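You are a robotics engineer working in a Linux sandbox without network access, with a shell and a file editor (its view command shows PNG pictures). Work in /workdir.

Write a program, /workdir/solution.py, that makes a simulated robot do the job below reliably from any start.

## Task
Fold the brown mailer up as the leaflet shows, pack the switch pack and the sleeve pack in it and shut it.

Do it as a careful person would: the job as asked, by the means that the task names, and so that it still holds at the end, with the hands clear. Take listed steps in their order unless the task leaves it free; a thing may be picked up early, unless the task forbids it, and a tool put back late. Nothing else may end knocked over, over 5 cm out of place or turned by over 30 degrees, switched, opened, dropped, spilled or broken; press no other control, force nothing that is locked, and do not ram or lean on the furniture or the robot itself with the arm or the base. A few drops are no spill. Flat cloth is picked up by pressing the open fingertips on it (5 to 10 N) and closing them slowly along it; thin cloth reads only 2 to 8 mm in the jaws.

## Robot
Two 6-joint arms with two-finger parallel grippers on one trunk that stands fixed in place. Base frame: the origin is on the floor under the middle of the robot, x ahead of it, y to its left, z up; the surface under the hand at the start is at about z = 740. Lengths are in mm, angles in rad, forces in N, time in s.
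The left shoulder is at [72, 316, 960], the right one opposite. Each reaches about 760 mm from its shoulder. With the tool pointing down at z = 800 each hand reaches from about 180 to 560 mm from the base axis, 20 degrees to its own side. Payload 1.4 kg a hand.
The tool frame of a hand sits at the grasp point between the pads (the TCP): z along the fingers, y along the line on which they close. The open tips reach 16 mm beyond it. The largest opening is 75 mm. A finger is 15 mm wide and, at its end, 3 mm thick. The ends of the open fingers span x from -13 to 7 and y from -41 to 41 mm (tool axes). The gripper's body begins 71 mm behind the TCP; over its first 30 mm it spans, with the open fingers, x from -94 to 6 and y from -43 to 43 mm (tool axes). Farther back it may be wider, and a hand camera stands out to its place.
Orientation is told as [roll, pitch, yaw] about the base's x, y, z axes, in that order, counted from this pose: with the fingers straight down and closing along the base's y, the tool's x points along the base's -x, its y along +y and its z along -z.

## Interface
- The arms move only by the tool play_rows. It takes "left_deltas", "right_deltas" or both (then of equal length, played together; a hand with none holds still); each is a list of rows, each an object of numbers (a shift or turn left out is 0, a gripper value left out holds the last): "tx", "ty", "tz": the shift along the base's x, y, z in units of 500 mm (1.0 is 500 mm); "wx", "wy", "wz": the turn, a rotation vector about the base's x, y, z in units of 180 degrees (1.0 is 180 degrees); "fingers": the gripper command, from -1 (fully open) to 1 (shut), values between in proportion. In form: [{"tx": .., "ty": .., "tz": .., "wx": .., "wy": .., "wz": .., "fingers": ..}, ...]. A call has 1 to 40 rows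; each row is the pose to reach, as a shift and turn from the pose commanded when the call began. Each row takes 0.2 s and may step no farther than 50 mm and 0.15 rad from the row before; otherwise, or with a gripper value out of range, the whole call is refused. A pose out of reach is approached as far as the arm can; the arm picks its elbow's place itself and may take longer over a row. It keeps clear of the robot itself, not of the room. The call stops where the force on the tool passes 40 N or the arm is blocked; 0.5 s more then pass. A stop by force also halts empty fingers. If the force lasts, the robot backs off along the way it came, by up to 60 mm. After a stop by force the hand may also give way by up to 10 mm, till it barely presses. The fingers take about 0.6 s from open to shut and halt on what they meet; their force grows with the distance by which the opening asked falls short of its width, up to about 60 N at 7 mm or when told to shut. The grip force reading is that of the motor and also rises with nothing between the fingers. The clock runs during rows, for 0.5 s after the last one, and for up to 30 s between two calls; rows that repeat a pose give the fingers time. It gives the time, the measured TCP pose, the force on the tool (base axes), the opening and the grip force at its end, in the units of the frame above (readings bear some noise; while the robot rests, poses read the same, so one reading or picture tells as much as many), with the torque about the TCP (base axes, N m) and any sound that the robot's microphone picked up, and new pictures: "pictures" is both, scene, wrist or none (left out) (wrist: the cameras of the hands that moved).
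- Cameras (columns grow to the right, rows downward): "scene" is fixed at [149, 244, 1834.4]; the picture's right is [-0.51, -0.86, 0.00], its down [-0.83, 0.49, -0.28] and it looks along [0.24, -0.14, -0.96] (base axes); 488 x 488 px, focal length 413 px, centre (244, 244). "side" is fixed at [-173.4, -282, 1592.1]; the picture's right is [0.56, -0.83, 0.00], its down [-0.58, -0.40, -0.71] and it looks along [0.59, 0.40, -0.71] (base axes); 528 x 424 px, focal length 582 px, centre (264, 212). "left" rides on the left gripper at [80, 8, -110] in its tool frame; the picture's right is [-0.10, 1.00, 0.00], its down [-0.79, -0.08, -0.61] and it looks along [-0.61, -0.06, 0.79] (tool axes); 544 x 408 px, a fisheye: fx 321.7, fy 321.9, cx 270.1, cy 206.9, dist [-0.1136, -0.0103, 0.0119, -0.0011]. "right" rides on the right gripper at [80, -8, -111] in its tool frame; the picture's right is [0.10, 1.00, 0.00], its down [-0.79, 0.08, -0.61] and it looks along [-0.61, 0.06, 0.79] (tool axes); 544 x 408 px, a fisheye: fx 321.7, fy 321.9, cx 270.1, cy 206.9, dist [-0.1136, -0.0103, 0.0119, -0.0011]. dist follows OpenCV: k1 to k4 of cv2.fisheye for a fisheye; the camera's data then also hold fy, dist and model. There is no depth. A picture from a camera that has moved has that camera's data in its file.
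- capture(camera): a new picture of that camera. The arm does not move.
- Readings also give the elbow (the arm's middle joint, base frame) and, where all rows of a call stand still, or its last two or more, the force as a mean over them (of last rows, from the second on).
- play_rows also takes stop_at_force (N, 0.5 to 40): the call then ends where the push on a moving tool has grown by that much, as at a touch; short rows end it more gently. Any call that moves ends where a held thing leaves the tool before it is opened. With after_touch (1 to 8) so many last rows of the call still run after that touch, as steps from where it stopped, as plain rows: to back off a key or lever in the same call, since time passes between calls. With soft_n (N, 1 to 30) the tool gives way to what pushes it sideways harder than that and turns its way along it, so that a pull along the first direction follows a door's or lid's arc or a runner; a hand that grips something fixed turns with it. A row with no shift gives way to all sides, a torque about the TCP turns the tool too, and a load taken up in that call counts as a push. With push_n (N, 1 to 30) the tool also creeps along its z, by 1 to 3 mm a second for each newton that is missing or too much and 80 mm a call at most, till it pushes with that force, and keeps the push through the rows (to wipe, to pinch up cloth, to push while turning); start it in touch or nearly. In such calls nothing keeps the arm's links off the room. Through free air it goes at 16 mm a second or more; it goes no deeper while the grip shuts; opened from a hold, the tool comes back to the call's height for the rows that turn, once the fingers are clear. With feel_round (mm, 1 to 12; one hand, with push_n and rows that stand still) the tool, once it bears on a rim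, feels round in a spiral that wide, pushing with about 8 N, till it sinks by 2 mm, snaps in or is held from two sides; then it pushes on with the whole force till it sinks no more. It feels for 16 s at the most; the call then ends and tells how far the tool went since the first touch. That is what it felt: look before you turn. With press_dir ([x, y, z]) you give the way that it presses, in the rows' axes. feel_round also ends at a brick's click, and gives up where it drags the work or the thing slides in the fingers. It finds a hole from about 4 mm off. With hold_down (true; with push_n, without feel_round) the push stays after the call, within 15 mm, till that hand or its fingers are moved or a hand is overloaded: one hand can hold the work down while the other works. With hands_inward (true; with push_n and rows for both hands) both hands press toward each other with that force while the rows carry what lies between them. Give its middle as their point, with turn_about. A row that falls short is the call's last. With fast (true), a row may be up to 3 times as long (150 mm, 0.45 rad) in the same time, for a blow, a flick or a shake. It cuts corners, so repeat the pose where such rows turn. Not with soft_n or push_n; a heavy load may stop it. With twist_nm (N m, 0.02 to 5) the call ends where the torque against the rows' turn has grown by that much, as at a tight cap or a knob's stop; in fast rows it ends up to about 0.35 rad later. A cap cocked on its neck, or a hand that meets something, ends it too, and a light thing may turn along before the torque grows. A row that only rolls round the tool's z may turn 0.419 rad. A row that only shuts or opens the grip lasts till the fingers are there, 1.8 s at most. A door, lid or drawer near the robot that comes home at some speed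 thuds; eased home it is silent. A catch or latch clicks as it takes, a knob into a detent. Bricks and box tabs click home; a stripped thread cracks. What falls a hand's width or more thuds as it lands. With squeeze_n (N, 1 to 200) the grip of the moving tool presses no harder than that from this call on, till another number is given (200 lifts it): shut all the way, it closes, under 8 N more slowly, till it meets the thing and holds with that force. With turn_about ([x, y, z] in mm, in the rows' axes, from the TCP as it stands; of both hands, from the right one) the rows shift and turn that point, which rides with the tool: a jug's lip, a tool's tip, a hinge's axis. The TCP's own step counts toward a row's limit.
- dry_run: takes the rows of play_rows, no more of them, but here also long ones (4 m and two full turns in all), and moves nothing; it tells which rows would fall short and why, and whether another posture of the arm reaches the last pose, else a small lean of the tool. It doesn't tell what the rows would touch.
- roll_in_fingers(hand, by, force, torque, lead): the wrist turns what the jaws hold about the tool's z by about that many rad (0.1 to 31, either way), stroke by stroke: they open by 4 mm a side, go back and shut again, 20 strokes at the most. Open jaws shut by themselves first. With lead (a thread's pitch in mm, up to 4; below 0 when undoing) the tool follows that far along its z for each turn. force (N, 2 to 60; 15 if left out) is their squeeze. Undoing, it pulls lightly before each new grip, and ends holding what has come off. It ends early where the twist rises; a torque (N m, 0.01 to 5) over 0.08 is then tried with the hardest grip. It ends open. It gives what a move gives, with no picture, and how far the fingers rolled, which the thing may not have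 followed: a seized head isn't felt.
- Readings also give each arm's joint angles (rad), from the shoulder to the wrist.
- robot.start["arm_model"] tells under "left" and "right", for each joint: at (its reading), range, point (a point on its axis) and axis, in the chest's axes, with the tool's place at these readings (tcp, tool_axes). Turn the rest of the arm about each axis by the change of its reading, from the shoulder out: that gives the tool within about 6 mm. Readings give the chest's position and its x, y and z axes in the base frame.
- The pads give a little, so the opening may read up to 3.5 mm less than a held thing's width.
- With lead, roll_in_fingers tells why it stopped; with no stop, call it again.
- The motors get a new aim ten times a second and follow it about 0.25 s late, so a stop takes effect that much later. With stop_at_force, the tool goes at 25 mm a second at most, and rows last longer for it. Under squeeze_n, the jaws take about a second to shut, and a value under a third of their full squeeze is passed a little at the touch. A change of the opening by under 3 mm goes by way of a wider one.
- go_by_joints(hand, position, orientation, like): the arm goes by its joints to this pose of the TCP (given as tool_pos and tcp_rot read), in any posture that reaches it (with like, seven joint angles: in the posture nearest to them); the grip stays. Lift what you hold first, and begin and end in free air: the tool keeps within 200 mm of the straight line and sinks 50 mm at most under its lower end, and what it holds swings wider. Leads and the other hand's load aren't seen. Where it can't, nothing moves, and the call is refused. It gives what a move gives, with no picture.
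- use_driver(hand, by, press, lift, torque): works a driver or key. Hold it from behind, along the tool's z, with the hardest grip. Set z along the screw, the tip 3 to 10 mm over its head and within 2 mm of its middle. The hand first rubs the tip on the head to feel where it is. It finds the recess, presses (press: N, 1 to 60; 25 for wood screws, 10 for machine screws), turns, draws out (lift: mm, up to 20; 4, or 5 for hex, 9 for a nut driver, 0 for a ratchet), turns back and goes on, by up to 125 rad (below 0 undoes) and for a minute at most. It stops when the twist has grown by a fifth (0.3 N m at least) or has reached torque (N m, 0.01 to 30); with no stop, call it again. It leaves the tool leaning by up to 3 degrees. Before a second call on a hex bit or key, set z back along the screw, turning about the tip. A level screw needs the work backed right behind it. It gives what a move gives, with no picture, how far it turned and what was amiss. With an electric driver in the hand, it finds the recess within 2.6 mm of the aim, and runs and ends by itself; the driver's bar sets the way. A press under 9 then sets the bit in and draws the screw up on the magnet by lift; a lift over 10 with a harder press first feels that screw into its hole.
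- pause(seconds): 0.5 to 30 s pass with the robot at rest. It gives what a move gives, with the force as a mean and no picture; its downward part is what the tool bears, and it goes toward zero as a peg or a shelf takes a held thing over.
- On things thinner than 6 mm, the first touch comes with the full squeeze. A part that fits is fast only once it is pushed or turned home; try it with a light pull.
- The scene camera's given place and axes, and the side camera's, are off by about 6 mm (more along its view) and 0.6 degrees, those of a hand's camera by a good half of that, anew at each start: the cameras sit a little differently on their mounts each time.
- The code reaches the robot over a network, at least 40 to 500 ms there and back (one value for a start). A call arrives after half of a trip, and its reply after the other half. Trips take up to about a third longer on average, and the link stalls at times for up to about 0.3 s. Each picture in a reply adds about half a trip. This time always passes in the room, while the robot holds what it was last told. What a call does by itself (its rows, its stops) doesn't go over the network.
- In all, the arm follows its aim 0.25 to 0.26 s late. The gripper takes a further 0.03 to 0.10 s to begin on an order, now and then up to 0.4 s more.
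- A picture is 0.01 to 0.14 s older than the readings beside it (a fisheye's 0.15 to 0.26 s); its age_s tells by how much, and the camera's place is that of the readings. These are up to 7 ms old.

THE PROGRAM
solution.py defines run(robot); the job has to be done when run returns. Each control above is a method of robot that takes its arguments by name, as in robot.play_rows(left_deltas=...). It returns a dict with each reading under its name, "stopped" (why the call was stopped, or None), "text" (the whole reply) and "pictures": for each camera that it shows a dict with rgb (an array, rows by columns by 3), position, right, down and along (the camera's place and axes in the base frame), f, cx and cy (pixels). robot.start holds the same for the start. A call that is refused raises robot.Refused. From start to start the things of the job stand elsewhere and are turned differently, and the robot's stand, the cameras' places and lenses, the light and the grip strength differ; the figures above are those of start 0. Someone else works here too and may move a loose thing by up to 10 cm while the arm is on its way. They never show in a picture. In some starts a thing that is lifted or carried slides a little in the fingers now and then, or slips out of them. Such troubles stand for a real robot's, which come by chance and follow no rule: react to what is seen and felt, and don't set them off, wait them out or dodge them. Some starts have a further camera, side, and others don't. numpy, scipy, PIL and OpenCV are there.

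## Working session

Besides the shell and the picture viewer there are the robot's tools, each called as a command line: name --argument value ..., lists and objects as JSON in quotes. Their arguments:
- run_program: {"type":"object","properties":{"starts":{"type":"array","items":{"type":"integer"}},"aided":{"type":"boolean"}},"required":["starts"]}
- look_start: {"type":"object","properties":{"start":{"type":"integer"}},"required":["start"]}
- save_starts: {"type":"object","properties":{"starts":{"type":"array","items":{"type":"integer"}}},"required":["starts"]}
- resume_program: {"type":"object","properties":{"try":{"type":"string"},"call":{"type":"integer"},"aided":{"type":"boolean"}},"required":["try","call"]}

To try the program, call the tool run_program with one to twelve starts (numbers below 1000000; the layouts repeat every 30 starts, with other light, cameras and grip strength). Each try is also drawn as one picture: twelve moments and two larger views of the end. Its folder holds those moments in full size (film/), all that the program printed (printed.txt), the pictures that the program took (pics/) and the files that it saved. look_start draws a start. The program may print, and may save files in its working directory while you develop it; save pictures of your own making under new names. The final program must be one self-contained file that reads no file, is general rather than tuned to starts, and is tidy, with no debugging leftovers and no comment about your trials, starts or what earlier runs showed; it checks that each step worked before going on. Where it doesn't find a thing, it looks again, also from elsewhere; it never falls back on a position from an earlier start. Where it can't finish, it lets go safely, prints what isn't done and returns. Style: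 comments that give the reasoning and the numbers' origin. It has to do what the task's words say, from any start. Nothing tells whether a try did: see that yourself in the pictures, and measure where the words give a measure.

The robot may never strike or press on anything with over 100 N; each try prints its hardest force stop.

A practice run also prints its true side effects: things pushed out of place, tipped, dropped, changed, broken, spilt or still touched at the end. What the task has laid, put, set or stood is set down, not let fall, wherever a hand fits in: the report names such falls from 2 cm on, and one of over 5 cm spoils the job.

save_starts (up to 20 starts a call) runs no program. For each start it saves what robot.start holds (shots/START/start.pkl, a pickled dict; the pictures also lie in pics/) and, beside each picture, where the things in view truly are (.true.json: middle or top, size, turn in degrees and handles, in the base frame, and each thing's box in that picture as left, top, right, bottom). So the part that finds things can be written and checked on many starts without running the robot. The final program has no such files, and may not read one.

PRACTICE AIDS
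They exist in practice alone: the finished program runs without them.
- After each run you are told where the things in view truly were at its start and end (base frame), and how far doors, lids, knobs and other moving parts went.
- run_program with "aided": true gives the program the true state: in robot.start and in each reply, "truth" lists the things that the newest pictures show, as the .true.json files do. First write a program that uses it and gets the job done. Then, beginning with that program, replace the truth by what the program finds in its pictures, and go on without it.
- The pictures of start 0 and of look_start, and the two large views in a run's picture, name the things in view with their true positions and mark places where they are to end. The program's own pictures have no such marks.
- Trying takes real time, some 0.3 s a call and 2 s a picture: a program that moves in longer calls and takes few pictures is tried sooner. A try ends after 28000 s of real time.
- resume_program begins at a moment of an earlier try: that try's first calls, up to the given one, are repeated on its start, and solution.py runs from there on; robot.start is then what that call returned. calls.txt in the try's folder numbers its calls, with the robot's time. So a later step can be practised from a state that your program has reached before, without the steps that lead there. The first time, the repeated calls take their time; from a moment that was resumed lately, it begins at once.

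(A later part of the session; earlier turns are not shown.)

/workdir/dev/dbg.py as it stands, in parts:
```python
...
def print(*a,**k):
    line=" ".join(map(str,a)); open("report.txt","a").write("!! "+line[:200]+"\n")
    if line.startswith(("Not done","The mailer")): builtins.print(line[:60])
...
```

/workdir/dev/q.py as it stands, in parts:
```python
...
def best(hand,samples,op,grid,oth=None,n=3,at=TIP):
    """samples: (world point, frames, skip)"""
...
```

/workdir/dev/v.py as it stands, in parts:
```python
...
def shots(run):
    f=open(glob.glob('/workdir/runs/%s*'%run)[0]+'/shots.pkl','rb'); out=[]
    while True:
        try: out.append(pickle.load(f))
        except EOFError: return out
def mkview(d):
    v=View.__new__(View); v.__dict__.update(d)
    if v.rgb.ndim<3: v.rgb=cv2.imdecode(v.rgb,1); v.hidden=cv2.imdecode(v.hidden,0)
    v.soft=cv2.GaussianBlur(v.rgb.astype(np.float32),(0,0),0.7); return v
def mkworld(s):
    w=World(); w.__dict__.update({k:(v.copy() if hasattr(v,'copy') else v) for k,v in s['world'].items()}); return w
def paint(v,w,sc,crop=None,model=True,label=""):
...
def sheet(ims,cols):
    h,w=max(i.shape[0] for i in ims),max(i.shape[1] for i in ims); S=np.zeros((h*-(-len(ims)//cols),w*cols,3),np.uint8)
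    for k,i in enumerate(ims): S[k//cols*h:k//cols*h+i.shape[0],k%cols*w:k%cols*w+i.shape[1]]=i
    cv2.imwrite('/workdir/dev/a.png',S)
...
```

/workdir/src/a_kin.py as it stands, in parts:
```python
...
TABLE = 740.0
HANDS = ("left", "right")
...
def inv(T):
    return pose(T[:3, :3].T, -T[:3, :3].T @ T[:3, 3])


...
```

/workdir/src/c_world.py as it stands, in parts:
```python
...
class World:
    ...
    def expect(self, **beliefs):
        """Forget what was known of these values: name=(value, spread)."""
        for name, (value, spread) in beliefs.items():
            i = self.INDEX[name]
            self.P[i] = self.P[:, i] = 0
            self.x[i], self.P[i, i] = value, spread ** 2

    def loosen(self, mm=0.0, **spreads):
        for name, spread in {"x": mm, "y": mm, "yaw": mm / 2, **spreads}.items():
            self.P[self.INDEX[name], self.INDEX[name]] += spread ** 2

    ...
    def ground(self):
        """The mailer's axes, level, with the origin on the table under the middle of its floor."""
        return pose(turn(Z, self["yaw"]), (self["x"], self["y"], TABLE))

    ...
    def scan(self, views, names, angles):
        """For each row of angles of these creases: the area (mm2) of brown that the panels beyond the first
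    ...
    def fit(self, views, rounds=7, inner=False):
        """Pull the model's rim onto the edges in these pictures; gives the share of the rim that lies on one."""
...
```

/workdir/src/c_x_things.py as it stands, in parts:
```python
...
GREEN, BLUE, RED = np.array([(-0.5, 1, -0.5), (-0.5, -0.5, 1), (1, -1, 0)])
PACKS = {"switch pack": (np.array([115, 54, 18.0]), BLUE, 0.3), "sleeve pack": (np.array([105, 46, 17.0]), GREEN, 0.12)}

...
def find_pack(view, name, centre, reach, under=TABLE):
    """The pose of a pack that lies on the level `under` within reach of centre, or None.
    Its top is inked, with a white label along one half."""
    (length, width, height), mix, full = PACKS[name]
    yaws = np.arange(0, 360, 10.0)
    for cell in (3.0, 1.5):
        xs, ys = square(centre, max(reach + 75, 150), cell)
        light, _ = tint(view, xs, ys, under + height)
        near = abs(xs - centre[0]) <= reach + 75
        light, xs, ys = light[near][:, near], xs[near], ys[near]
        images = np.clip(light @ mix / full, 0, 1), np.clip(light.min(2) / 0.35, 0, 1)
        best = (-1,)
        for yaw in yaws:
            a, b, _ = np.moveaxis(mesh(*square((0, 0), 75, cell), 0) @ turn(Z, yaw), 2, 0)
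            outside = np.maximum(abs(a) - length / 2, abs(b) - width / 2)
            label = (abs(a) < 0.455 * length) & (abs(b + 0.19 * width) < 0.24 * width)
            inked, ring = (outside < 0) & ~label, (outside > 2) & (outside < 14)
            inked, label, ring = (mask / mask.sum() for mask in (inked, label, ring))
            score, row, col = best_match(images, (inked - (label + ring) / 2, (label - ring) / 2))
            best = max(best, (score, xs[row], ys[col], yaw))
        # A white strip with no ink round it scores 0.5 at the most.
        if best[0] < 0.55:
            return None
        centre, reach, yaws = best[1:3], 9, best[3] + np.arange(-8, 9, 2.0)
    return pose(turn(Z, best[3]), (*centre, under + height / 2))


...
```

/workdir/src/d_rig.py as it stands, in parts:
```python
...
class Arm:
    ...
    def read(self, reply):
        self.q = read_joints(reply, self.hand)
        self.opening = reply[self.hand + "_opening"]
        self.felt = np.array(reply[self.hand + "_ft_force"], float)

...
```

View /workdir/dev/a.png

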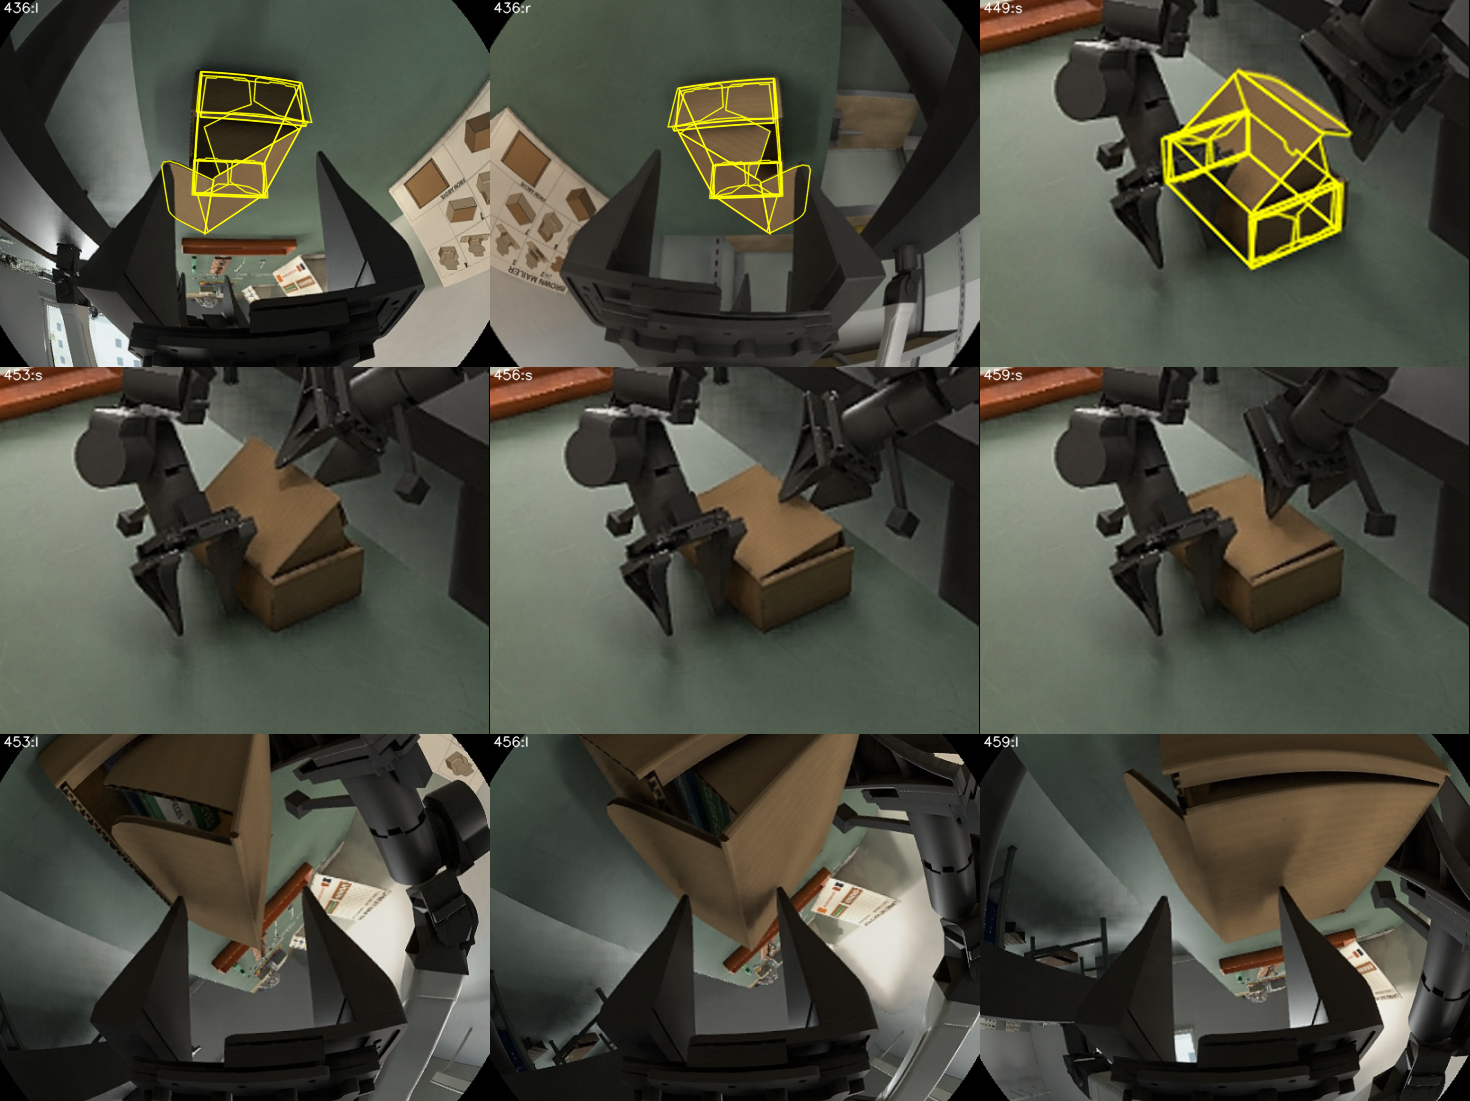

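```bash
cd /workdir/dev; cat q.py | head -20; python3 - <<'E'
from v import *
S=shots('077_start19'); by={s['n']:s for s in S}
for prev,n in ((471,476),(488,493),(505,510),(464,471)):
    w=mkworld(by[n]); views=[mkview(d) for d in by[n]['views']]
    print(n,[v.name for v in views], w['lid'],w['tuck'])
    views=[v for v in views if v.name in HANDS]
    A=np.array([(w['lid'],w['tuck']),(54,w['tuck']),(54,60),(48,60),(70,100),(91,88)])
    print(w.scan(views,['lid','tuck'],A).round())
E
python3 v.py 077_start19 3 0.9 m 476:l 476:r 476:s 510:l 510:r 510:s 522:l 522:r 522:s
```

```text
"""offline queries: from q import *"""
import glob
for _f in sorted(glob.glob('/workdir/src/*.py')): exec(open(_f).read())
from scipy.spatial import ConvexHull
np.set_printoptions(precision=2,suppress=True,linewidth=200)
B=pose(None,(415,0,TABLE))
def setB(x,y=0,yaw=0): B[:]=pose(turn(Z,yaw),(x,y,TABLE))
def P(x,y,h,yaw=0,lean=0,spin=0,at=TIP): return B@grip_pose(np.array([x,y,h],float),yaw,lean,spin,np.array(at,float))
_g=np.stack(np.meshgrid(np.arange(-224,224,2.),np.arange(-118,284,2.)),-1).reshape(-1,2); _l=panel_at(_g)
def card(**ang):
    for k in list(ang):
        if k+"L" in NAMES: ang.setdefault(k+"L",ang[k]); ang.setdefault(k+"R",ang[k])
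    return frames(B@pose(turn(Z,-90),(0,0,HALF)),ang)
def sdist(solids,pts):
    return np.array([(pts@(e:=ConvexHull(s).equations)[:,:3].T+e[:,3]).max(1).min() for s in solids])
PART=["f+"]*5+["f-"]*5+["body","wrist","stalk","cam","upper","fore","w1","w2"]
def solids(hand,T,op):
    q=joints_for(hand,T); return list(apply(T,hand_solids(op)))+([] if q is None else arm_solids(chain(hand,q)))
def rm(hand,T):
    q=joints_for(hand,T)
476 ['scene', 'left', 'right'] 85.53010069546616 84.24218366672228
[ 170. -527. -103.  145.   74.   21.]
493 ['scene', 'left', 'right'] 90.94687147161417 85.48715555482627
[  40.   31.  492. -611.  268.   28.]
510 ['scene', 'left', 'right'] 90.74043013559607 84.65534998360263
[  86. -143.  488. -622.  261.   49.]
471 ['scene', 'left', 'right'] 84.65356567629087 85.40065755355289
[ 114. -542. -338.   -5. -208.    0.]
```

View /workdir/dev/a.png

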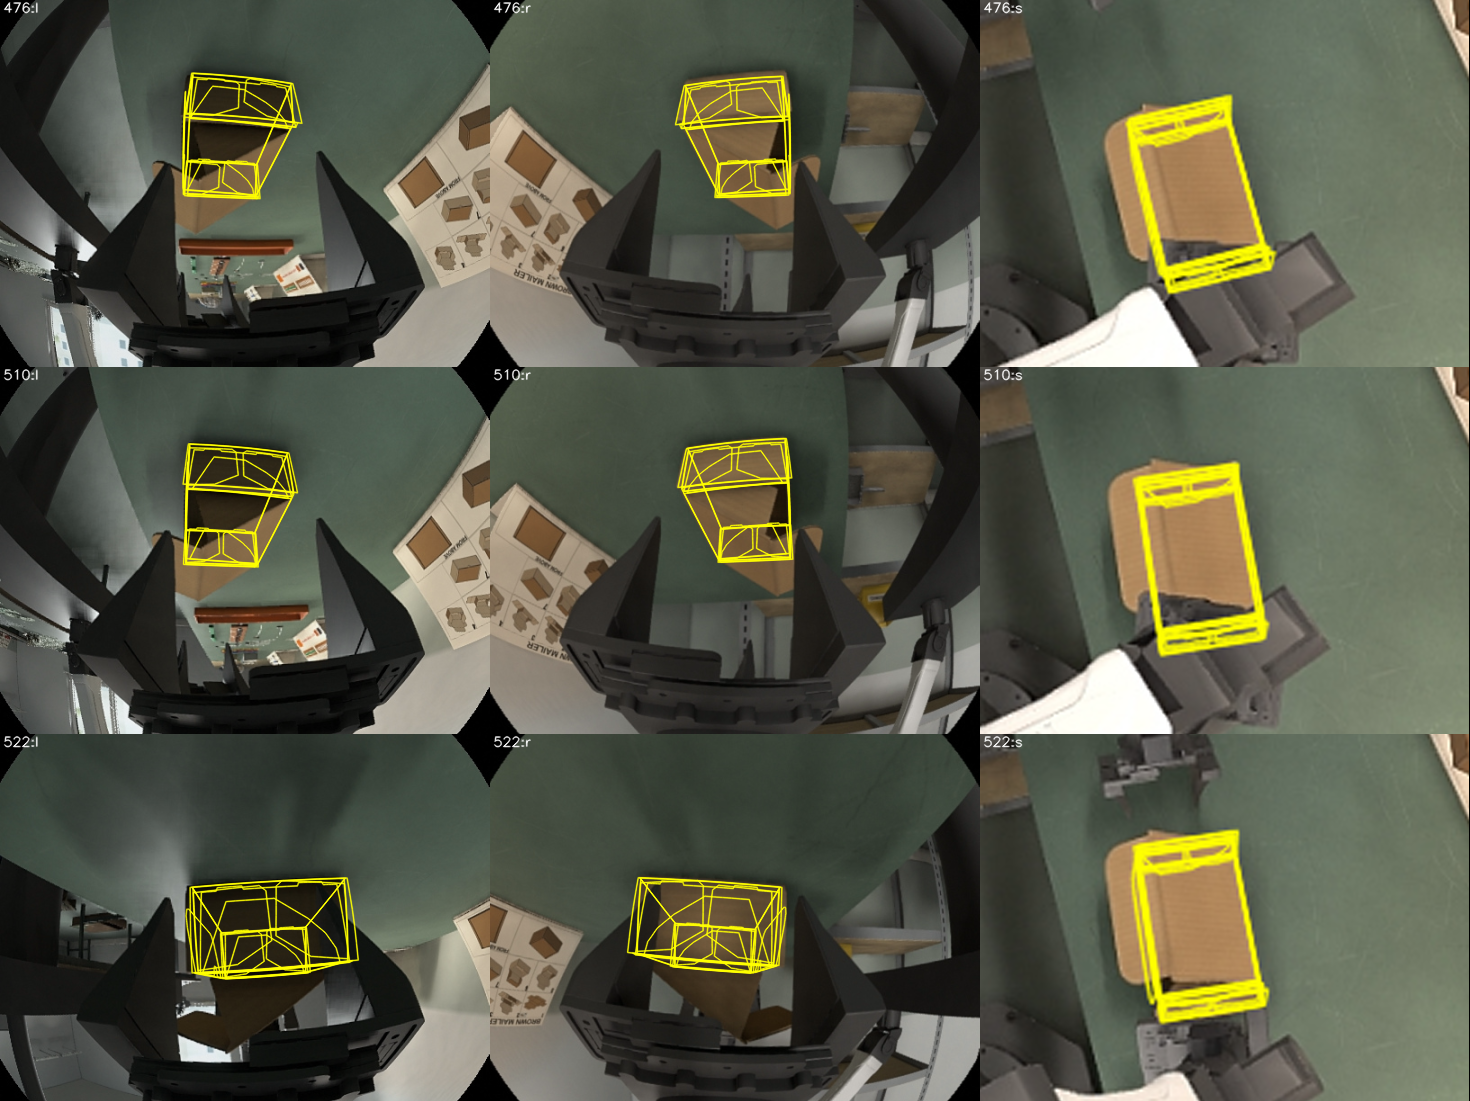

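```bash
cd /workdir/dev; python3 - <<'E'
from v import *
S=shots('077_start19'); by={s['n']:s for s in S}
views=[mkview(d) for d in by[436]['views']]; print([v.name for v in views])
hv=[v for v in views if v.name in HANDS]; sc=[v for v in views if v.name=='scene'][-1:]
def prior(fast=False):
    w=mkworld(by[429]); w.expect(lid=(49,8),back=(91,1)); w.loosen(tuck=6)
    w.loosen(6,**{n:2.5 for n in ['wingL','wingR']+([] if fast else ['front','back'])}); return w
for tag,vs,fast in (("hands",hv,0),("hands+scene",hv+sc,0),("fast",hv,1),("L",hv[:1],0),("R",hv[1:],0)):
    for dx in (0,-6,6):
        w=prior(fast); w['x']+=dx; sh=w.fit(vs,rounds=10); print(tag,dx,"%.2f"%sh,*["%s=%.1f"%(n,w[n]) for n in ('x','y','yaw','back','front','lid','tuck')])
w=prior(); w.fit(hv,rounds=10); ims=[]
for v in hv:
    im=cv2.resize(v.rgb[...,::-1],None,fx=3,fy=3,interpolation=cv2.INTER_CUBIC); im=np.clip(im*1.6,0,255).astype(np.uint8)
    uv,n,off,ok,op=v.marks
    for p,d,o,k in zip(uv,n,off,ok):
        cv2.circle(im,tuple(((p+.5)*3).astype(int)),1,(0,255,255),-1)
        if k: cv2.circle(im,tuple(((p+d*o+.5)*3).astype(int)),1,(0,0,255),-1)
    ims.append(im[180:840,450:1110])
sheet(ims,2)
E
```

```text
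['scene', 'left', 'right']
hands 0 0.91 x=414.0 y=-1.5 yaw=-90.6 back=91.5 front=90.7 lid=52.6 tuck=61.5
hands -6 0.90 x=413.9 y=-1.5 yaw=-90.6 back=91.6 front=90.7 lid=52.5 tuck=61.9
hands 6 0.90 x=414.0 y=-1.5 yaw=-90.6 back=91.5 front=90.7 lid=52.5 tuck=61.5
hands+scene 0 0.84 x=414.2 y=-1.7 yaw=-90.7 back=91.6 front=90.6 lid=52.5 tuck=61.9
hands+scene -6 0.84 x=414.1 y=-1.7 yaw=-90.7 back=91.6 front=90.7 lid=52.5 tuck=61.9
hands+scene 6 0.84 x=414.2 y=-1.8 yaw=-90.7 back=91.6 front=90.6 lid=52.5 tuck=61.9
fast 0 0.90 x=414.0 y=-1.5 yaw=-90.6 back=91.5 front=90.7 lid=52.6 tuck=61.7
fast -6 0.90 x=413.9 y=-1.5 yaw=-90.6 back=91.5 front=90.7 lid=52.6 tuck=61.4
fast 6 0.90 x=414.1 y=-1.5 yaw=-90.6 back=91.5 front=90.7 lid=52.6 tuck=61.4
L 0 0.89 x=412.7 y=-0.8 yaw=-91.0 back=91.4 front=91.1 lid=52.6 tuck=63.4
L -6 0.88 x=412.4 y=-0.8 yaw=-91.0 back=91.4 front=91.2 lid=52.6 tuck=63.5
L 6 0.88 x=412.9 y=-0.8 yaw=-91.0 back=91.4 front=91.1 lid=52.6 tuck=63.4
R 0 0.92 x=414.3 y=-2.2 yaw=-90.6 back=91.8 front=90.6 lid=52.5 tuck=60.9
R -6 0.92 x=414.2 y=-2.2 yaw=-90.6 back=91.8 front=90.7 lid=52.5 tuck=60.9
R 6 0.92 x=414.5 y=-2.2 yaw=-90.7 back=91.8 front=90.6 lid=52.5 tuck=60.8
```

View /workdir/dev/a.png

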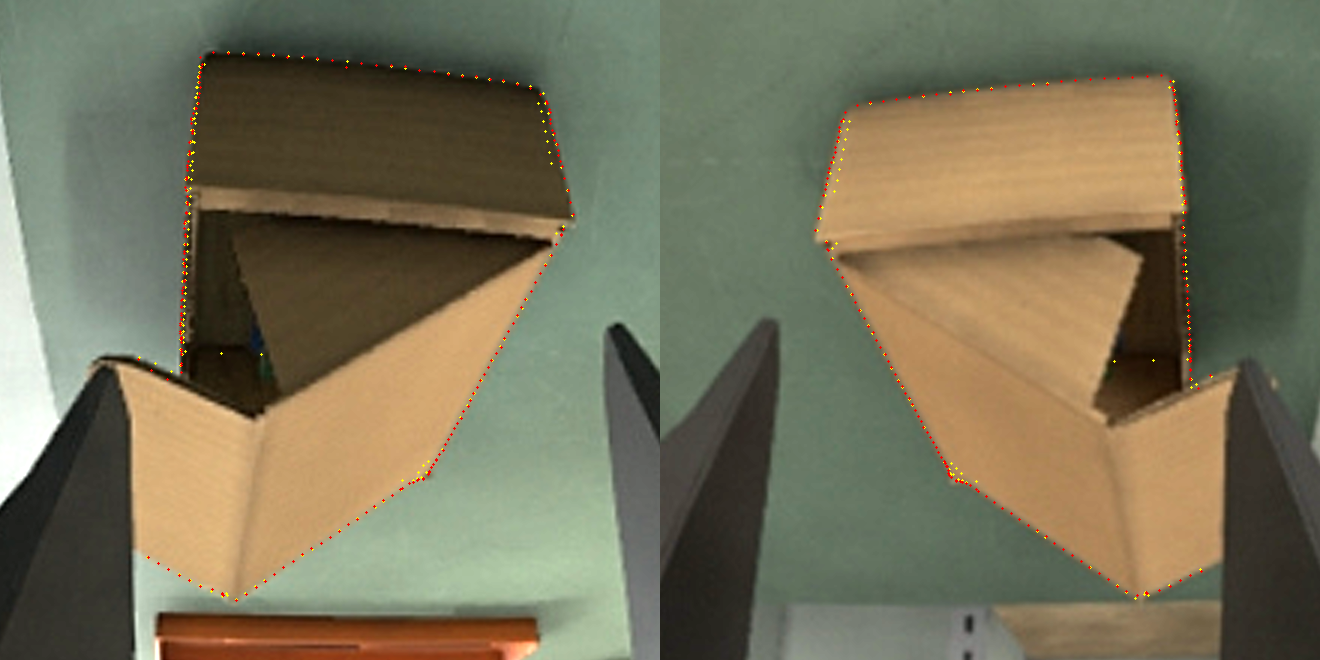

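```bash
cd /workdir; cat src/d_rig.py
```

```text
class Trouble(Exception):
    """A step did not work."""


# Boxes round the upper arm, the forearm and the two wrist links: link, lower corner, upper corner.
ARM_BOXES = ((1, (-40, -45, -40), (40, 45, 305)), (2, (-40, -40, 20), (280, 40, 100)),
             (3, (-32, -33, -32), (105, 33, 94)), (4, (-32, -32, -32), (70, 32, 40)))


def lattice(low, high, step=1e9):
    """Points all through a box, its corners at least."""
    axes = [np.linspace(a, b, 2 + int((b - a) / step)) for a, b in zip(low, high)]
    return np.stack(np.meshgrid(*axes, indexing="ij"), -1).reshape(-1, 3)


def arm_solids(links):
    return [apply(links[k], lattice(low, high)) for k, low, high in ARM_BOXES]


def crust(solids):
    """Points on and between the corners of these solids."""
    solids, s = np.array(solids), np.array([0, 0.25, 0.5])[:, None]
    return (solids[:, :, None, None] * s + solids[:, None, :, None] * (1 - s)).reshape(-1, 3)


def mount_gap(links):
    """How far a hand and wrist stay from the beam that carries the arms (up to x = 160, from z = 830 to 900)."""
    p = crust([*apply(links[-1], hand_solids(0)[10:]), *arm_solids(links)[2:]])
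    return np.maximum(p[:, 0] - 160, abs(p[:, 2] - 865) - 35).min()


@functools.lru_cache(None)
def hand_planes(opening):
    planes = [np.unique(ConvexHull(solid).equations.round(4), axis=0) for solid in hand_solids(opening)]
    return np.array([np.resize(p, (10, 4)) for p in planes])


class Arm:
    """One arm: its last readings and the pose that it was last told."""
    load = None     # what it carries: that thing's pose in the tool frame and its half sizes
    task = None     # what it does in touch with something, if anything
    way_out = None  # how it lets go of that: an opening and a shift in the tool's axes
    bound = 525     # how far out to its side any part of it may go; this much it needs to work at all
    doubt = 0.5     # how far a new estimate of the commanded pose is to replace the old one

    def __init__(self, hand, world, start):
        self.hand, self.world = hand, world
        self.sign, self.tag = SIGN[hand], hand[0].upper()
        self.told = read_pose(start, hand)
        self.lag = np.zeros(6)
        self.trim = np.zeros(6)
        self.force = np.zeros(3)
        self.read(start)
        self.goal = self.now()

    def read(self, reply):
        self.q = read_joints(reply, self.hand)
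        self.opening = reply[self.hand + "_opening"]
        self.felt = np.array(reply[self.hand + "_ft_force"], float)

    def strain(self):
        q = joints_for(self.hand, self.told)
        return np.zeros(6) if q is None else q - self.q

    def resync(self):
        """Rows are steps from a commanded pose that no reply tells, and a stop changes it. But a free arm
        trails it only by the friction of its joints, which shows where it is."""
        strain = DRAG * self.lag + SAG * weight_torques(self.hand, chain(self.hand, self.q)) / STIFF
        self.told = between(self.told, chain(self.hand, self.q + strain)[-1], self.doubt)
        self.doubt = max(0.25, self.doubt / (1 + self.doubt))

    def now(self):
        return self.world.tool(self.hand, self.q, self.strain())

    def tip(self):
        return apply(self.now(), TIP)

    def miss(self):
        return self.tip() - apply(self.goal, TIP)

    def shortfall(self):
        return self.posture(self.goal) - self.posture(self.now())

    def posture(self, T):
        """The true joint angles for a pose at which the arm is or nearly is."""
        q = self.world.true_joints(self.hand, T)
        return self.q + rad(self.world.x[World.AT[self.hand]][:6]) if q is None else q

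    def solids(self):
        return list(apply(self.now(), hand_solids(self.opening))) + arm_solids(chain(self.hand, self.q))

    def room(self, T):
        """How far (rad) the joints stay from their ends at this pose; below 0 out of reach."""
        q = self.world.true_joints(self.hand, T)
        if q is None:
            return -1.0
        q = q - rad(self.world.x[World.AT[self.hand]][:6])
        return min((q - LIMITS[:, 0]).min(), (LIMITS[:, 1] - q).min())

    def clearance(self, T, openings, points, table=TABLE):
        """How far the arm at T and its load stay from these points, the table and the robot's own mount."""
        q = self.world.true_joints(self.hand, T)
        if q is None:
            return -99.0
        links = chain(self.hand, q)
        links = T @ inv(links[-1]) @ np.array(links)
        corners = np.array([*apply(T, hand_solids(max(openings))), *arm_solids(links)[:0:-1]])
        gaps = [corners[..., 2].min() - table, self.bound - (self.sign * corners[..., 1]).max(), mount_gap(links)]
        if gaps[-1] < 60:       # the robot's own check goes by the readings
            gaps.append(mount_gap(chain(self.hand, self.command(T, np.zeros(3)))))
        p = apply(inv(T), points)
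        p = p[(abs(p - (7, 0, -92)) < (140, 100, 148)).all(1)]
        for planes in map(hand_planes, openings) if len(p) else ():
            gaps.append((planes[..., :3] @ p.T + planes[..., 3:]).max(1).min())
        high = points[points[:, 2] > TABLE + 50]
        boxes = [(links[k], lower, upper, high) for k, lower, upper in ARM_BOXES[1:] if len(high)]
        if self.load is not None:
            seat, half = self.load
            boxes.append((T @ seat, -half, half, points))
            gaps.append(apply(T @ seat, lattice(-half, half))[:, 2].min() - table)
        for frame, lower, upper, near in boxes:
            p = apply(inv(frame), near)
            gaps.append(np.maximum(lower - p, p - upper).max(1).min())
        return min(gaps)

    def command(self, T, force, lag=0):
        """The joint angles to command so that the tool comes to T and pushes with this force."""
        q = self.world.true_joints(self.hand, T)
        links = chain(self.hand, q)
        J = jacobian(self.hand, links, apply(T, TIP))
        bend = J @ force / STIFF
        # The robot calls the arm blocked when it trails its command by some 12 cm: push less than that takes.
        bend /= max(1, np.linalg.norm(bend @ J) / 0.1)
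        strain = bend + SAG * weight_torques(self.hand, links) / STIFF + DRAG * lag
        return self.world.reading_for(self.hand, q, strain) + strain

    def order(self, T, force):
        """The next row's pose, for the tool to come to T and push with this force."""
        q = self.world.true_joints(self.hand, T)
        if q is None:
            raise Trouble(f"the {self.hand} hand can't reach {T[:3, 3].round()}")
        self.lag = np.clip(self.lag + (q - self.posture(self.goal)) / rad(0.15), -1, 1)
        self.goal, self.force = T, np.array(force, float)
        # The robot won't take a command that lies in its own mount, so there the push is lighter.
        for share in (1, 0.8, 0.6, 0.4, 0.2, 0):
            q = self.command(T, share * self.force, self.lag) + self.trim
            if not self.force.any() or mount_gap(chain(self.hand, q)) > 5:
                break
        inside = np.clip(q, LIMITS[:, 0] + 0.02, LIMITS[:, 1] - 0.02)
        if abs(inside - q).max() > 0.12:
            raise Trouble(f"the {self.hand} arm can't take the posture {q.round(2)} for {T[:3, 3].round()}")
        return chain(self.hand, inside)[-1]

    def line(self, *stops, speed=80.0):
        """Rows (pose, force, opening) that take the fingertip straight from stop to stop at this speed (mm/s)."""
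        rows, A, before = [], self.goal @ pose(None, TIP), self.force
        for stop in stops:
            stop = stop if isinstance(stop, dict) else {"to": stop}
            B = stop["to"] @ pose(None, TIP) if "to" in stop else A
            force = np.array(stop.get("force", (0, 0, 0)), float)
            step = stop.get("speed", speed) * 0.2
            n = int(np.ceil(max(stop.get("rows", 1), np.linalg.norm(B[:3, 3] - A[:3, 3]) / step,
                                np.linalg.norm(rotvec(B[:3, :3] @ A[:3, :3].T)) / 0.11,
                                np.linalg.norm(force - before) / 4)))
            rows += [(between(A, B, k / n) @ pose(None, -TIP), before + (force - before) * k / n, stop.get("open"))
                     for k in range(1, n + 1)]
            A, before = B, force
        return rows


class Rig:
    """The robot, seen through the calibration."""

    def __init__(self, robot):
        self.robot, self.world = robot, World()
        self.arms = {h: Arm(h, self.world, robot.start) for h in HANDS}
        self.left, self.right = self.arms.values()
        self.fixed = [c for c in ("scene", "side") if c in robot.start["pictures"]]
        self.given_mount = {h: inv(read_pose(robot.start, h)) @ View(h, robot.start["pictures"][h]).given
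                            for h in HANDS}
        self.world.mount = dict(self.given_mount)
        self.heard, self.things = "", {}

    def play(self, plans, **options):
        """Play the rows of one arm or of both ({arm: rows}); the shorter plan waits at its end."""
        count = max(len(rows) for rows in plans.values())
        before = {arm: (arm.goal, arm.force, arm.lag) for arm in plans}
        try:
            steps = [{arm: (arm.order(T, force), opening) for arm, plan in plans.items()
                      for T, force, opening in [plan[min(k, len(plan) - 1)]]} for k in range(count)]
        except Trouble:
            for arm in plans:
                arm.goal, arm.force, arm.lag = before[arm]
            raise
        held = {arm: (arm.told, None) for arm in self.arms.values() if arm not in plans}
        for _ in range(4):
            steps, why = self._play_steps(steps, options)
            if not why:
                return
            # A fingertip that skips on the table trips the force limit for an instant; that drops the
            # commands of both hands. With no load left, the rest of the move is taken up again.
            # So it is when a flap that was only pushed along gets away from the fingers.
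            harmless = "limit" in why or "left the tool" in why and all(arm.load is None for arm in plans)
            if not harmless or max(np.linalg.norm(arm.felt) for arm in self.arms.values()) > 25:
                break
            steps = [{**{arm: (arm.told, None) for arm in plans}, **held}] + [{**held, **step} for step in steps]
        for arm in self.arms.values():
            arm.goal, arm.force, arm.lag, arm.trim = arm.now(), np.zeros(3), np.zeros(6), np.zeros(6)
        raise Trouble(why)

    def _play_steps(self, steps, options):
        """Send the commands in calls of 40 rows; gives those that are left after a stop, and its reason."""
        fine, last = [], {arm: arm.told for arm in steps[0]}
        for step in steps:
            parts = int(np.ceil(max(max(np.linalg.norm(T[:3, 3] - last[a][:3, 3]) / 49, 0.5,
                                        np.linalg.norm(rotvec(T[:3, :3] @ last[a][:3, :3].T)) / 0.147)
                                    for a, (T, _) in step.items())))
            fine += [{a: (between(last[a], T, j / parts), opening) for a, (T, opening) in step.items()}
                     for j in range(1, parts + 1)]
            last = {a: T for a, (T, _) in step.items()}
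        for k in range(0, len(fine), 40):
            why = self._send(fine[k:k + 40], options)
            if why:
                row = re.search(r"row (\d+)", why)
                return fine[k + (max(int(row[1]) - 2, 0) if row else 0):], why
        return [], None

    def _send(self, steps, options):
        call = {}
        for arm in steps[0]:
            rows = call[arm.hand + "_deltas"] = []
            for T, opening in (step[arm] for step in steps):
                change = np.r_[(T[:3, 3] - arm.told[:3, 3]) / 500, rotvec(T[:3, :3] @ arm.told[:3, :3].T) / np.pi]
                rows.append(dict(zip(("tx", "ty", "tz", "wx", "wy", "wz"), map(float, change))))
                if opening is not None:
                    rows[-1]["fingers"] = float(1 - opening / 37.5)
        reply = self.robot.play_rows(**call, **options)
        self.heard += reply["text"]
        why = reply["stopped"] or next((line for line in reply["text"].split("\n") if "out of reach" in line), None)
        for arm in self.arms.values():
            arm.read(reply)
            if reply["stopped"] or why and arm in steps[-1]:
                arm.told, arm.doubt = read_pose(reply, arm.hand), 0.9
            elif arm in steps[-1]:
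                arm.told = steps[-1][arm][0]
        return why

    def move(self, arm, *stops, speed=80.0, **options):
        self.play({arm: arm.line(*stops, speed=speed)}, **options)

    def other(self, arm):
        return self.right if arm is self.left else self.left

    def card(self, **angles):
        """Points all over the mailer, folded as it is but for these creases."""
        return np.concatenate([apply(F, SKIN[name]) for name, F in self.world.panels(**angles).items()])

    def obstacles(self, arm):
        """Points on all that this arm must keep off: the mailer, the other things and the other arm."""
        other = np.unique((crust(self.other(arm).solids()) / 8).round(), axis=0) * 8
        return np.concatenate([self.card(), other, *self.things.values()])

    def route(self, arm, T, opening=None):
        """Rows to T that keep clear of everything: two trees of postures grow from the ends till they meet."""
        if arm.room(T) < -0.05:
            raise Trouble(f"the {arm.hand} hand can't reach {T[:3, 3].round()}")
        points, ends = self.obstacles(arm), [arm.posture(E) for E in (arm.goal, T)]
        widths = {round(arm.opening), round(arm.opening if opening is None else opening)}
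        base = T @ inv(chain(arm.hand, ends[1])[-1])
        tight = [(apply(E, TIP), arm.clearance(E, widths, points)) for E in (arm.goal, T)]
        lever = np.array([400, 350, 350, 250, 200, 130])    # about the mm that the hand goes for each rad

        def far(a, b):
            return np.linalg.norm((a - b) * lever, axis=-1)

        def check(q):
            """The pose, its room, and what that lacks of 20 mm (the arm cuts corners), or less near a tight end."""
            P = base @ chain(arm.hand, q)[-1]
            free = arm.clearance(P, widths, points)
            return P, free, min(20, *(g + 0.12 * np.linalg.norm(apply(P, TIP) - p) for p, g in tight)) - free

        def reach(a, b, slack):
            """The postures on the straight way from a towards b, as far as it is free."""
            way, free = [a], 0
            while far(way[-1], b) > 0.01:
                q = way[-1] + (b - way[-1]) * min(1, np.clip(free - 10, 12, 45) / far(way[-1], b))
                _, free, lack = check(q)
                if lack > slack:
                    break
                way.append(q)
            return way

        def grow(tree, target, slack):
            nearest = int(far(np.array([path[-1] for path in tree]), target).argmin())
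            way = reach(tree[nearest][-1], target, slack)
            tree += [tree[nearest] + [q] for q in way[1:]]
            return tree[-1 if len(way) > 1 else nearest]
        trees, dice = [[[q]] for q in ends], np.random.default_rng(0)
        shifts = np.array([(0, 0, 0), (0, 0, 60), (0, 70, 20), (-60, 0, 30), (-30, 60, 120)]) * (1, SIGN[arm.hand], 1)
        first = [self.world.true_joints(arm.hand, pose(None, d) @ E) for d in shifts for E in (arm.goal, T)]
        for k in range(1200):
            slack = min(2 + k / 40, 11)
            target = first[k] if k < len(first) else None
            if target is None:
                target = (ends[k % 2] + (ends[1 - k % 2] - ends[k % 2]) * dice.random()
                          + dice.normal(0, (0.4, 0.5, 0.5, 0.4, 0.3, 0.3)))
            if k > 1:
                target = np.clip(target, LIMITS[:, 0] + 0.12, LIMITS[:, 1] - 0.12)
            one = grow(trees[k % 2], target, slack)
            other = grow(trees[1 - k % 2], one[-1], slack)
            if far(one[-1], other[-1]) <= 0.01:
                break
        else:
            raise Trouble(f"the {arm.hand} hand finds no clear way to {T[:3, 3].round()}")
        way = (one + other[-2::-1])[::-1 if k % 2 else 1]
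        for _ in range(8 * (len(way) - 2)):
            i, j = sorted(dice.integers(0, len(way) - 1, 2))
            a, b = (way[n] + (way[n + 1] - way[n]) * dice.choice(ways) for n, ways in ((i, (0, 0.5)), (j, (0.5, 1))))
            if i < j and far(reach(a, b, slack / 2)[-1], b) <= 0.01:
                way = way[:i + 1] + [a, b] + way[j + 1:]
                way = way[:1] + [q for p, q in zip(way, way[1:]) if far(p, q) > 0.01]
        # 170 mm/s in the open, and half of that where there is little room.
        rows, step = [], 17
        for a, b in zip(way, way[1:]):
            while far(a, b) > 0.01:
                a = a + (b - a) * min(1, step / far(a, b))
                P, free, _ = check(a)
                rows.append((P, np.zeros(3), opening))
                step = 34 if free > 35 else 17
        return rows or [(T, np.zeros(3), opening)]

    def travel(self, arm, T, opening=None):
        rows = self.route(arm, T, opening)
        if len(rows) < 3 and opening is not None and abs(opening - arm.opening) > 3:
            rows += rows[-1:] * 2
        elif np.allclose(T, arm.goal, atol=0.1):
            return
        arm.trim = np.zeros(6)
        self.play({arm: rows})
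        if len(rows) > 5 and arm.load is None:
            arm.resync()

    def settle(self, *arms, within=1.0):
        """Nudge free arms on till their fingertips are where they should be."""
        for _ in range(3):
            off = [arm for arm in arms if np.linalg.norm(arm.miss()) > within]
            if not off:
                break
            for arm in off:
                short = arm.shortfall()
                lag = np.clip(arm.lag + short / rad(0.15), -1, 1)
                arm.trim = np.clip(arm.trim + short * (0.8 - 0.2 * abs(lag - arm.lag)), -0.02, 0.02)
                arm.lag = lag
            self.play({arm: [(arm.goal, arm.force, None)] for arm in off})

    def wait(self, seconds):
        while seconds > 0:
            self.robot.pause(seconds=min(seconds, 30))
            seconds -= 30

    def view(self, name):
        view = View(name, self.robot.capture(camera=name)["pictures"][name])
        if name in HANDS:
            arm = self.arms[name]
            q = joints_for(name, view.given @ inv(self.given_mount[name]))
            arm.q = arm.q if q is None else q
            view.joints, view.strain = arm.q, arm.strain()
        view.T = self.world.camera(view)
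        for arm in self.arms.values():
            if arm.hand == name:
                view.hide(self.world.mount[name], hand_solids(arm.opening)[:11], 5)
            else:
                view.hide(view.T, arm.solids(), 6 if name in HANDS else 3)
        return view

    def look(self, *cameras, **options):
        self.views = [self.view(name) for name in cameras]
        return self.world.fit(self.views, **options)


def aim(yaw=0.0, lean=0.0, spin=0.0):
    """The tool's axes: spun about the fingers, which then lean so that they point towards `yaw`."""
    return turn(Z, yaw) @ turn(Y, -lean) @ turn(Z, spin) @ DOWN


def hand_at(point, R, at=TIP):
    """The tool pose with these axes that has its point `at` on `point`."""
    return pose(R, np.array(point, float) - R @ at)


def low_corner(R, opening):
    """The point of the fingertips that meets a level surface first."""
    corners = np.array([(x, y * (opening / 2 + 2), 16) for x in (-5, 6) for y in (1, -1)])
    height = corners @ R[2]
    return corners[height < height.min() + 0.3].mean(0)
```

```bash
cd /workdir/dev; python3 - <<'E'
from v import *
import re,inspect
src=open('/workdir/src/c_x_things.py').read().replace("if best[0] < 0.55:","SC.append(best[0])\n        if best[0] < 0.1:"); SC=[]; exec(src)
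ims=[]
for r in (0,8,19,35,42,61):
    S=[s for s in shots('077_start%d'%r) if s['tag']=='see:pack']
    for s,name,level in ((S[1],'switch pack',3),(S[3],'sleeve pack',21)):
        w=mkworld(s); out=[]
        for d in s['views'][-2:]:
            v=mkview(d); T=find_pack(v,name,w.ground()[:3,3],40,TABLE+level)
            out.append((v.name,round(SC[-1],2),None if T is None else (inv(w.ground())@T)[:2,3].round()))
            if r in (0,19,35): ims.append(paint(v,w,0.6,None,False))
        print(r,name,out)
    for s,name,level in ((S[0],'switch pack',3),(S[2],'sleeve pack',21)):
        w=mkworld(s); print('   absent',[(find_pack(mkview(d),name,w.ground()[:3,3],40,TABLE+level),round(SC[-1],2))[1] for d in s['views'][-2:]],end='')
    print()
sheet(ims,4)
E
```

```text
0 switch pack [('scene', 1.3, array([ 4., -2.])), ('right', 0.32, array([ 25., -19.]))]
0 sleeve pack [('scene', 1.1, array([ 6., -0.])), ('left', 1.15, array([ 7., -1.]))]
   absent [0.01, 0.18]   absent [0.49, 0.46]
8 switch pack [('scene', 1.31, array([-1., -1.])), ('right', 0.32, array([ 22., -18.]))]
8 sleeve pack [('scene', 1.15, array([ 3., -1.])), ('left', 1.22, array([ 3., -1.]))]
   absent [0.01, 0.09]   absent [0.49, 0.47]
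19 switch pack [('scene', 0.62, array([ 3., -1.])), ('right', 0.55, array([-11.,  -0.]))]
19 sleeve pack [('scene', 1.23, array([ 3., -1.])), ('left', 1.21, array([ 2., -0.]))]
   absent [0.0, 0.08]   absent [0.49, 0.45]
35 switch pack [('scene', 1.3, array([-3.,  1.])), ('right', 0.43, array([36.,  4.]))]
35 sleeve pack [('scene', 1.19, array([-3., -1.])), ('left', 1.2, array([-3., -1.]))]
   absent [0.01, 0.27]   absent [0.48, 0.41]
42 switch pack [('scene', 1.26, array([-3., -3.])), ('right', 0.45, array([41., -1.]))]
42 sleeve pack [('scene', 1.15, array([ 2., -0.])), ('left', 1.14, array([ 2., -2.]))]
   absent [0.01, 0.33]   absent [0.48, 0.44]
61 switch pack [('scene', 1.29, array([2., 0.])), ('right', 0.3, array([ 13., -16.]))]
61 sleeve pack [('scene', 1.25, array([ 2., -2.])), ('left', 1.23, array([ 2., -2.]))]
   absent [0.0, 0.0]   absent [0.49, 0.48]
```

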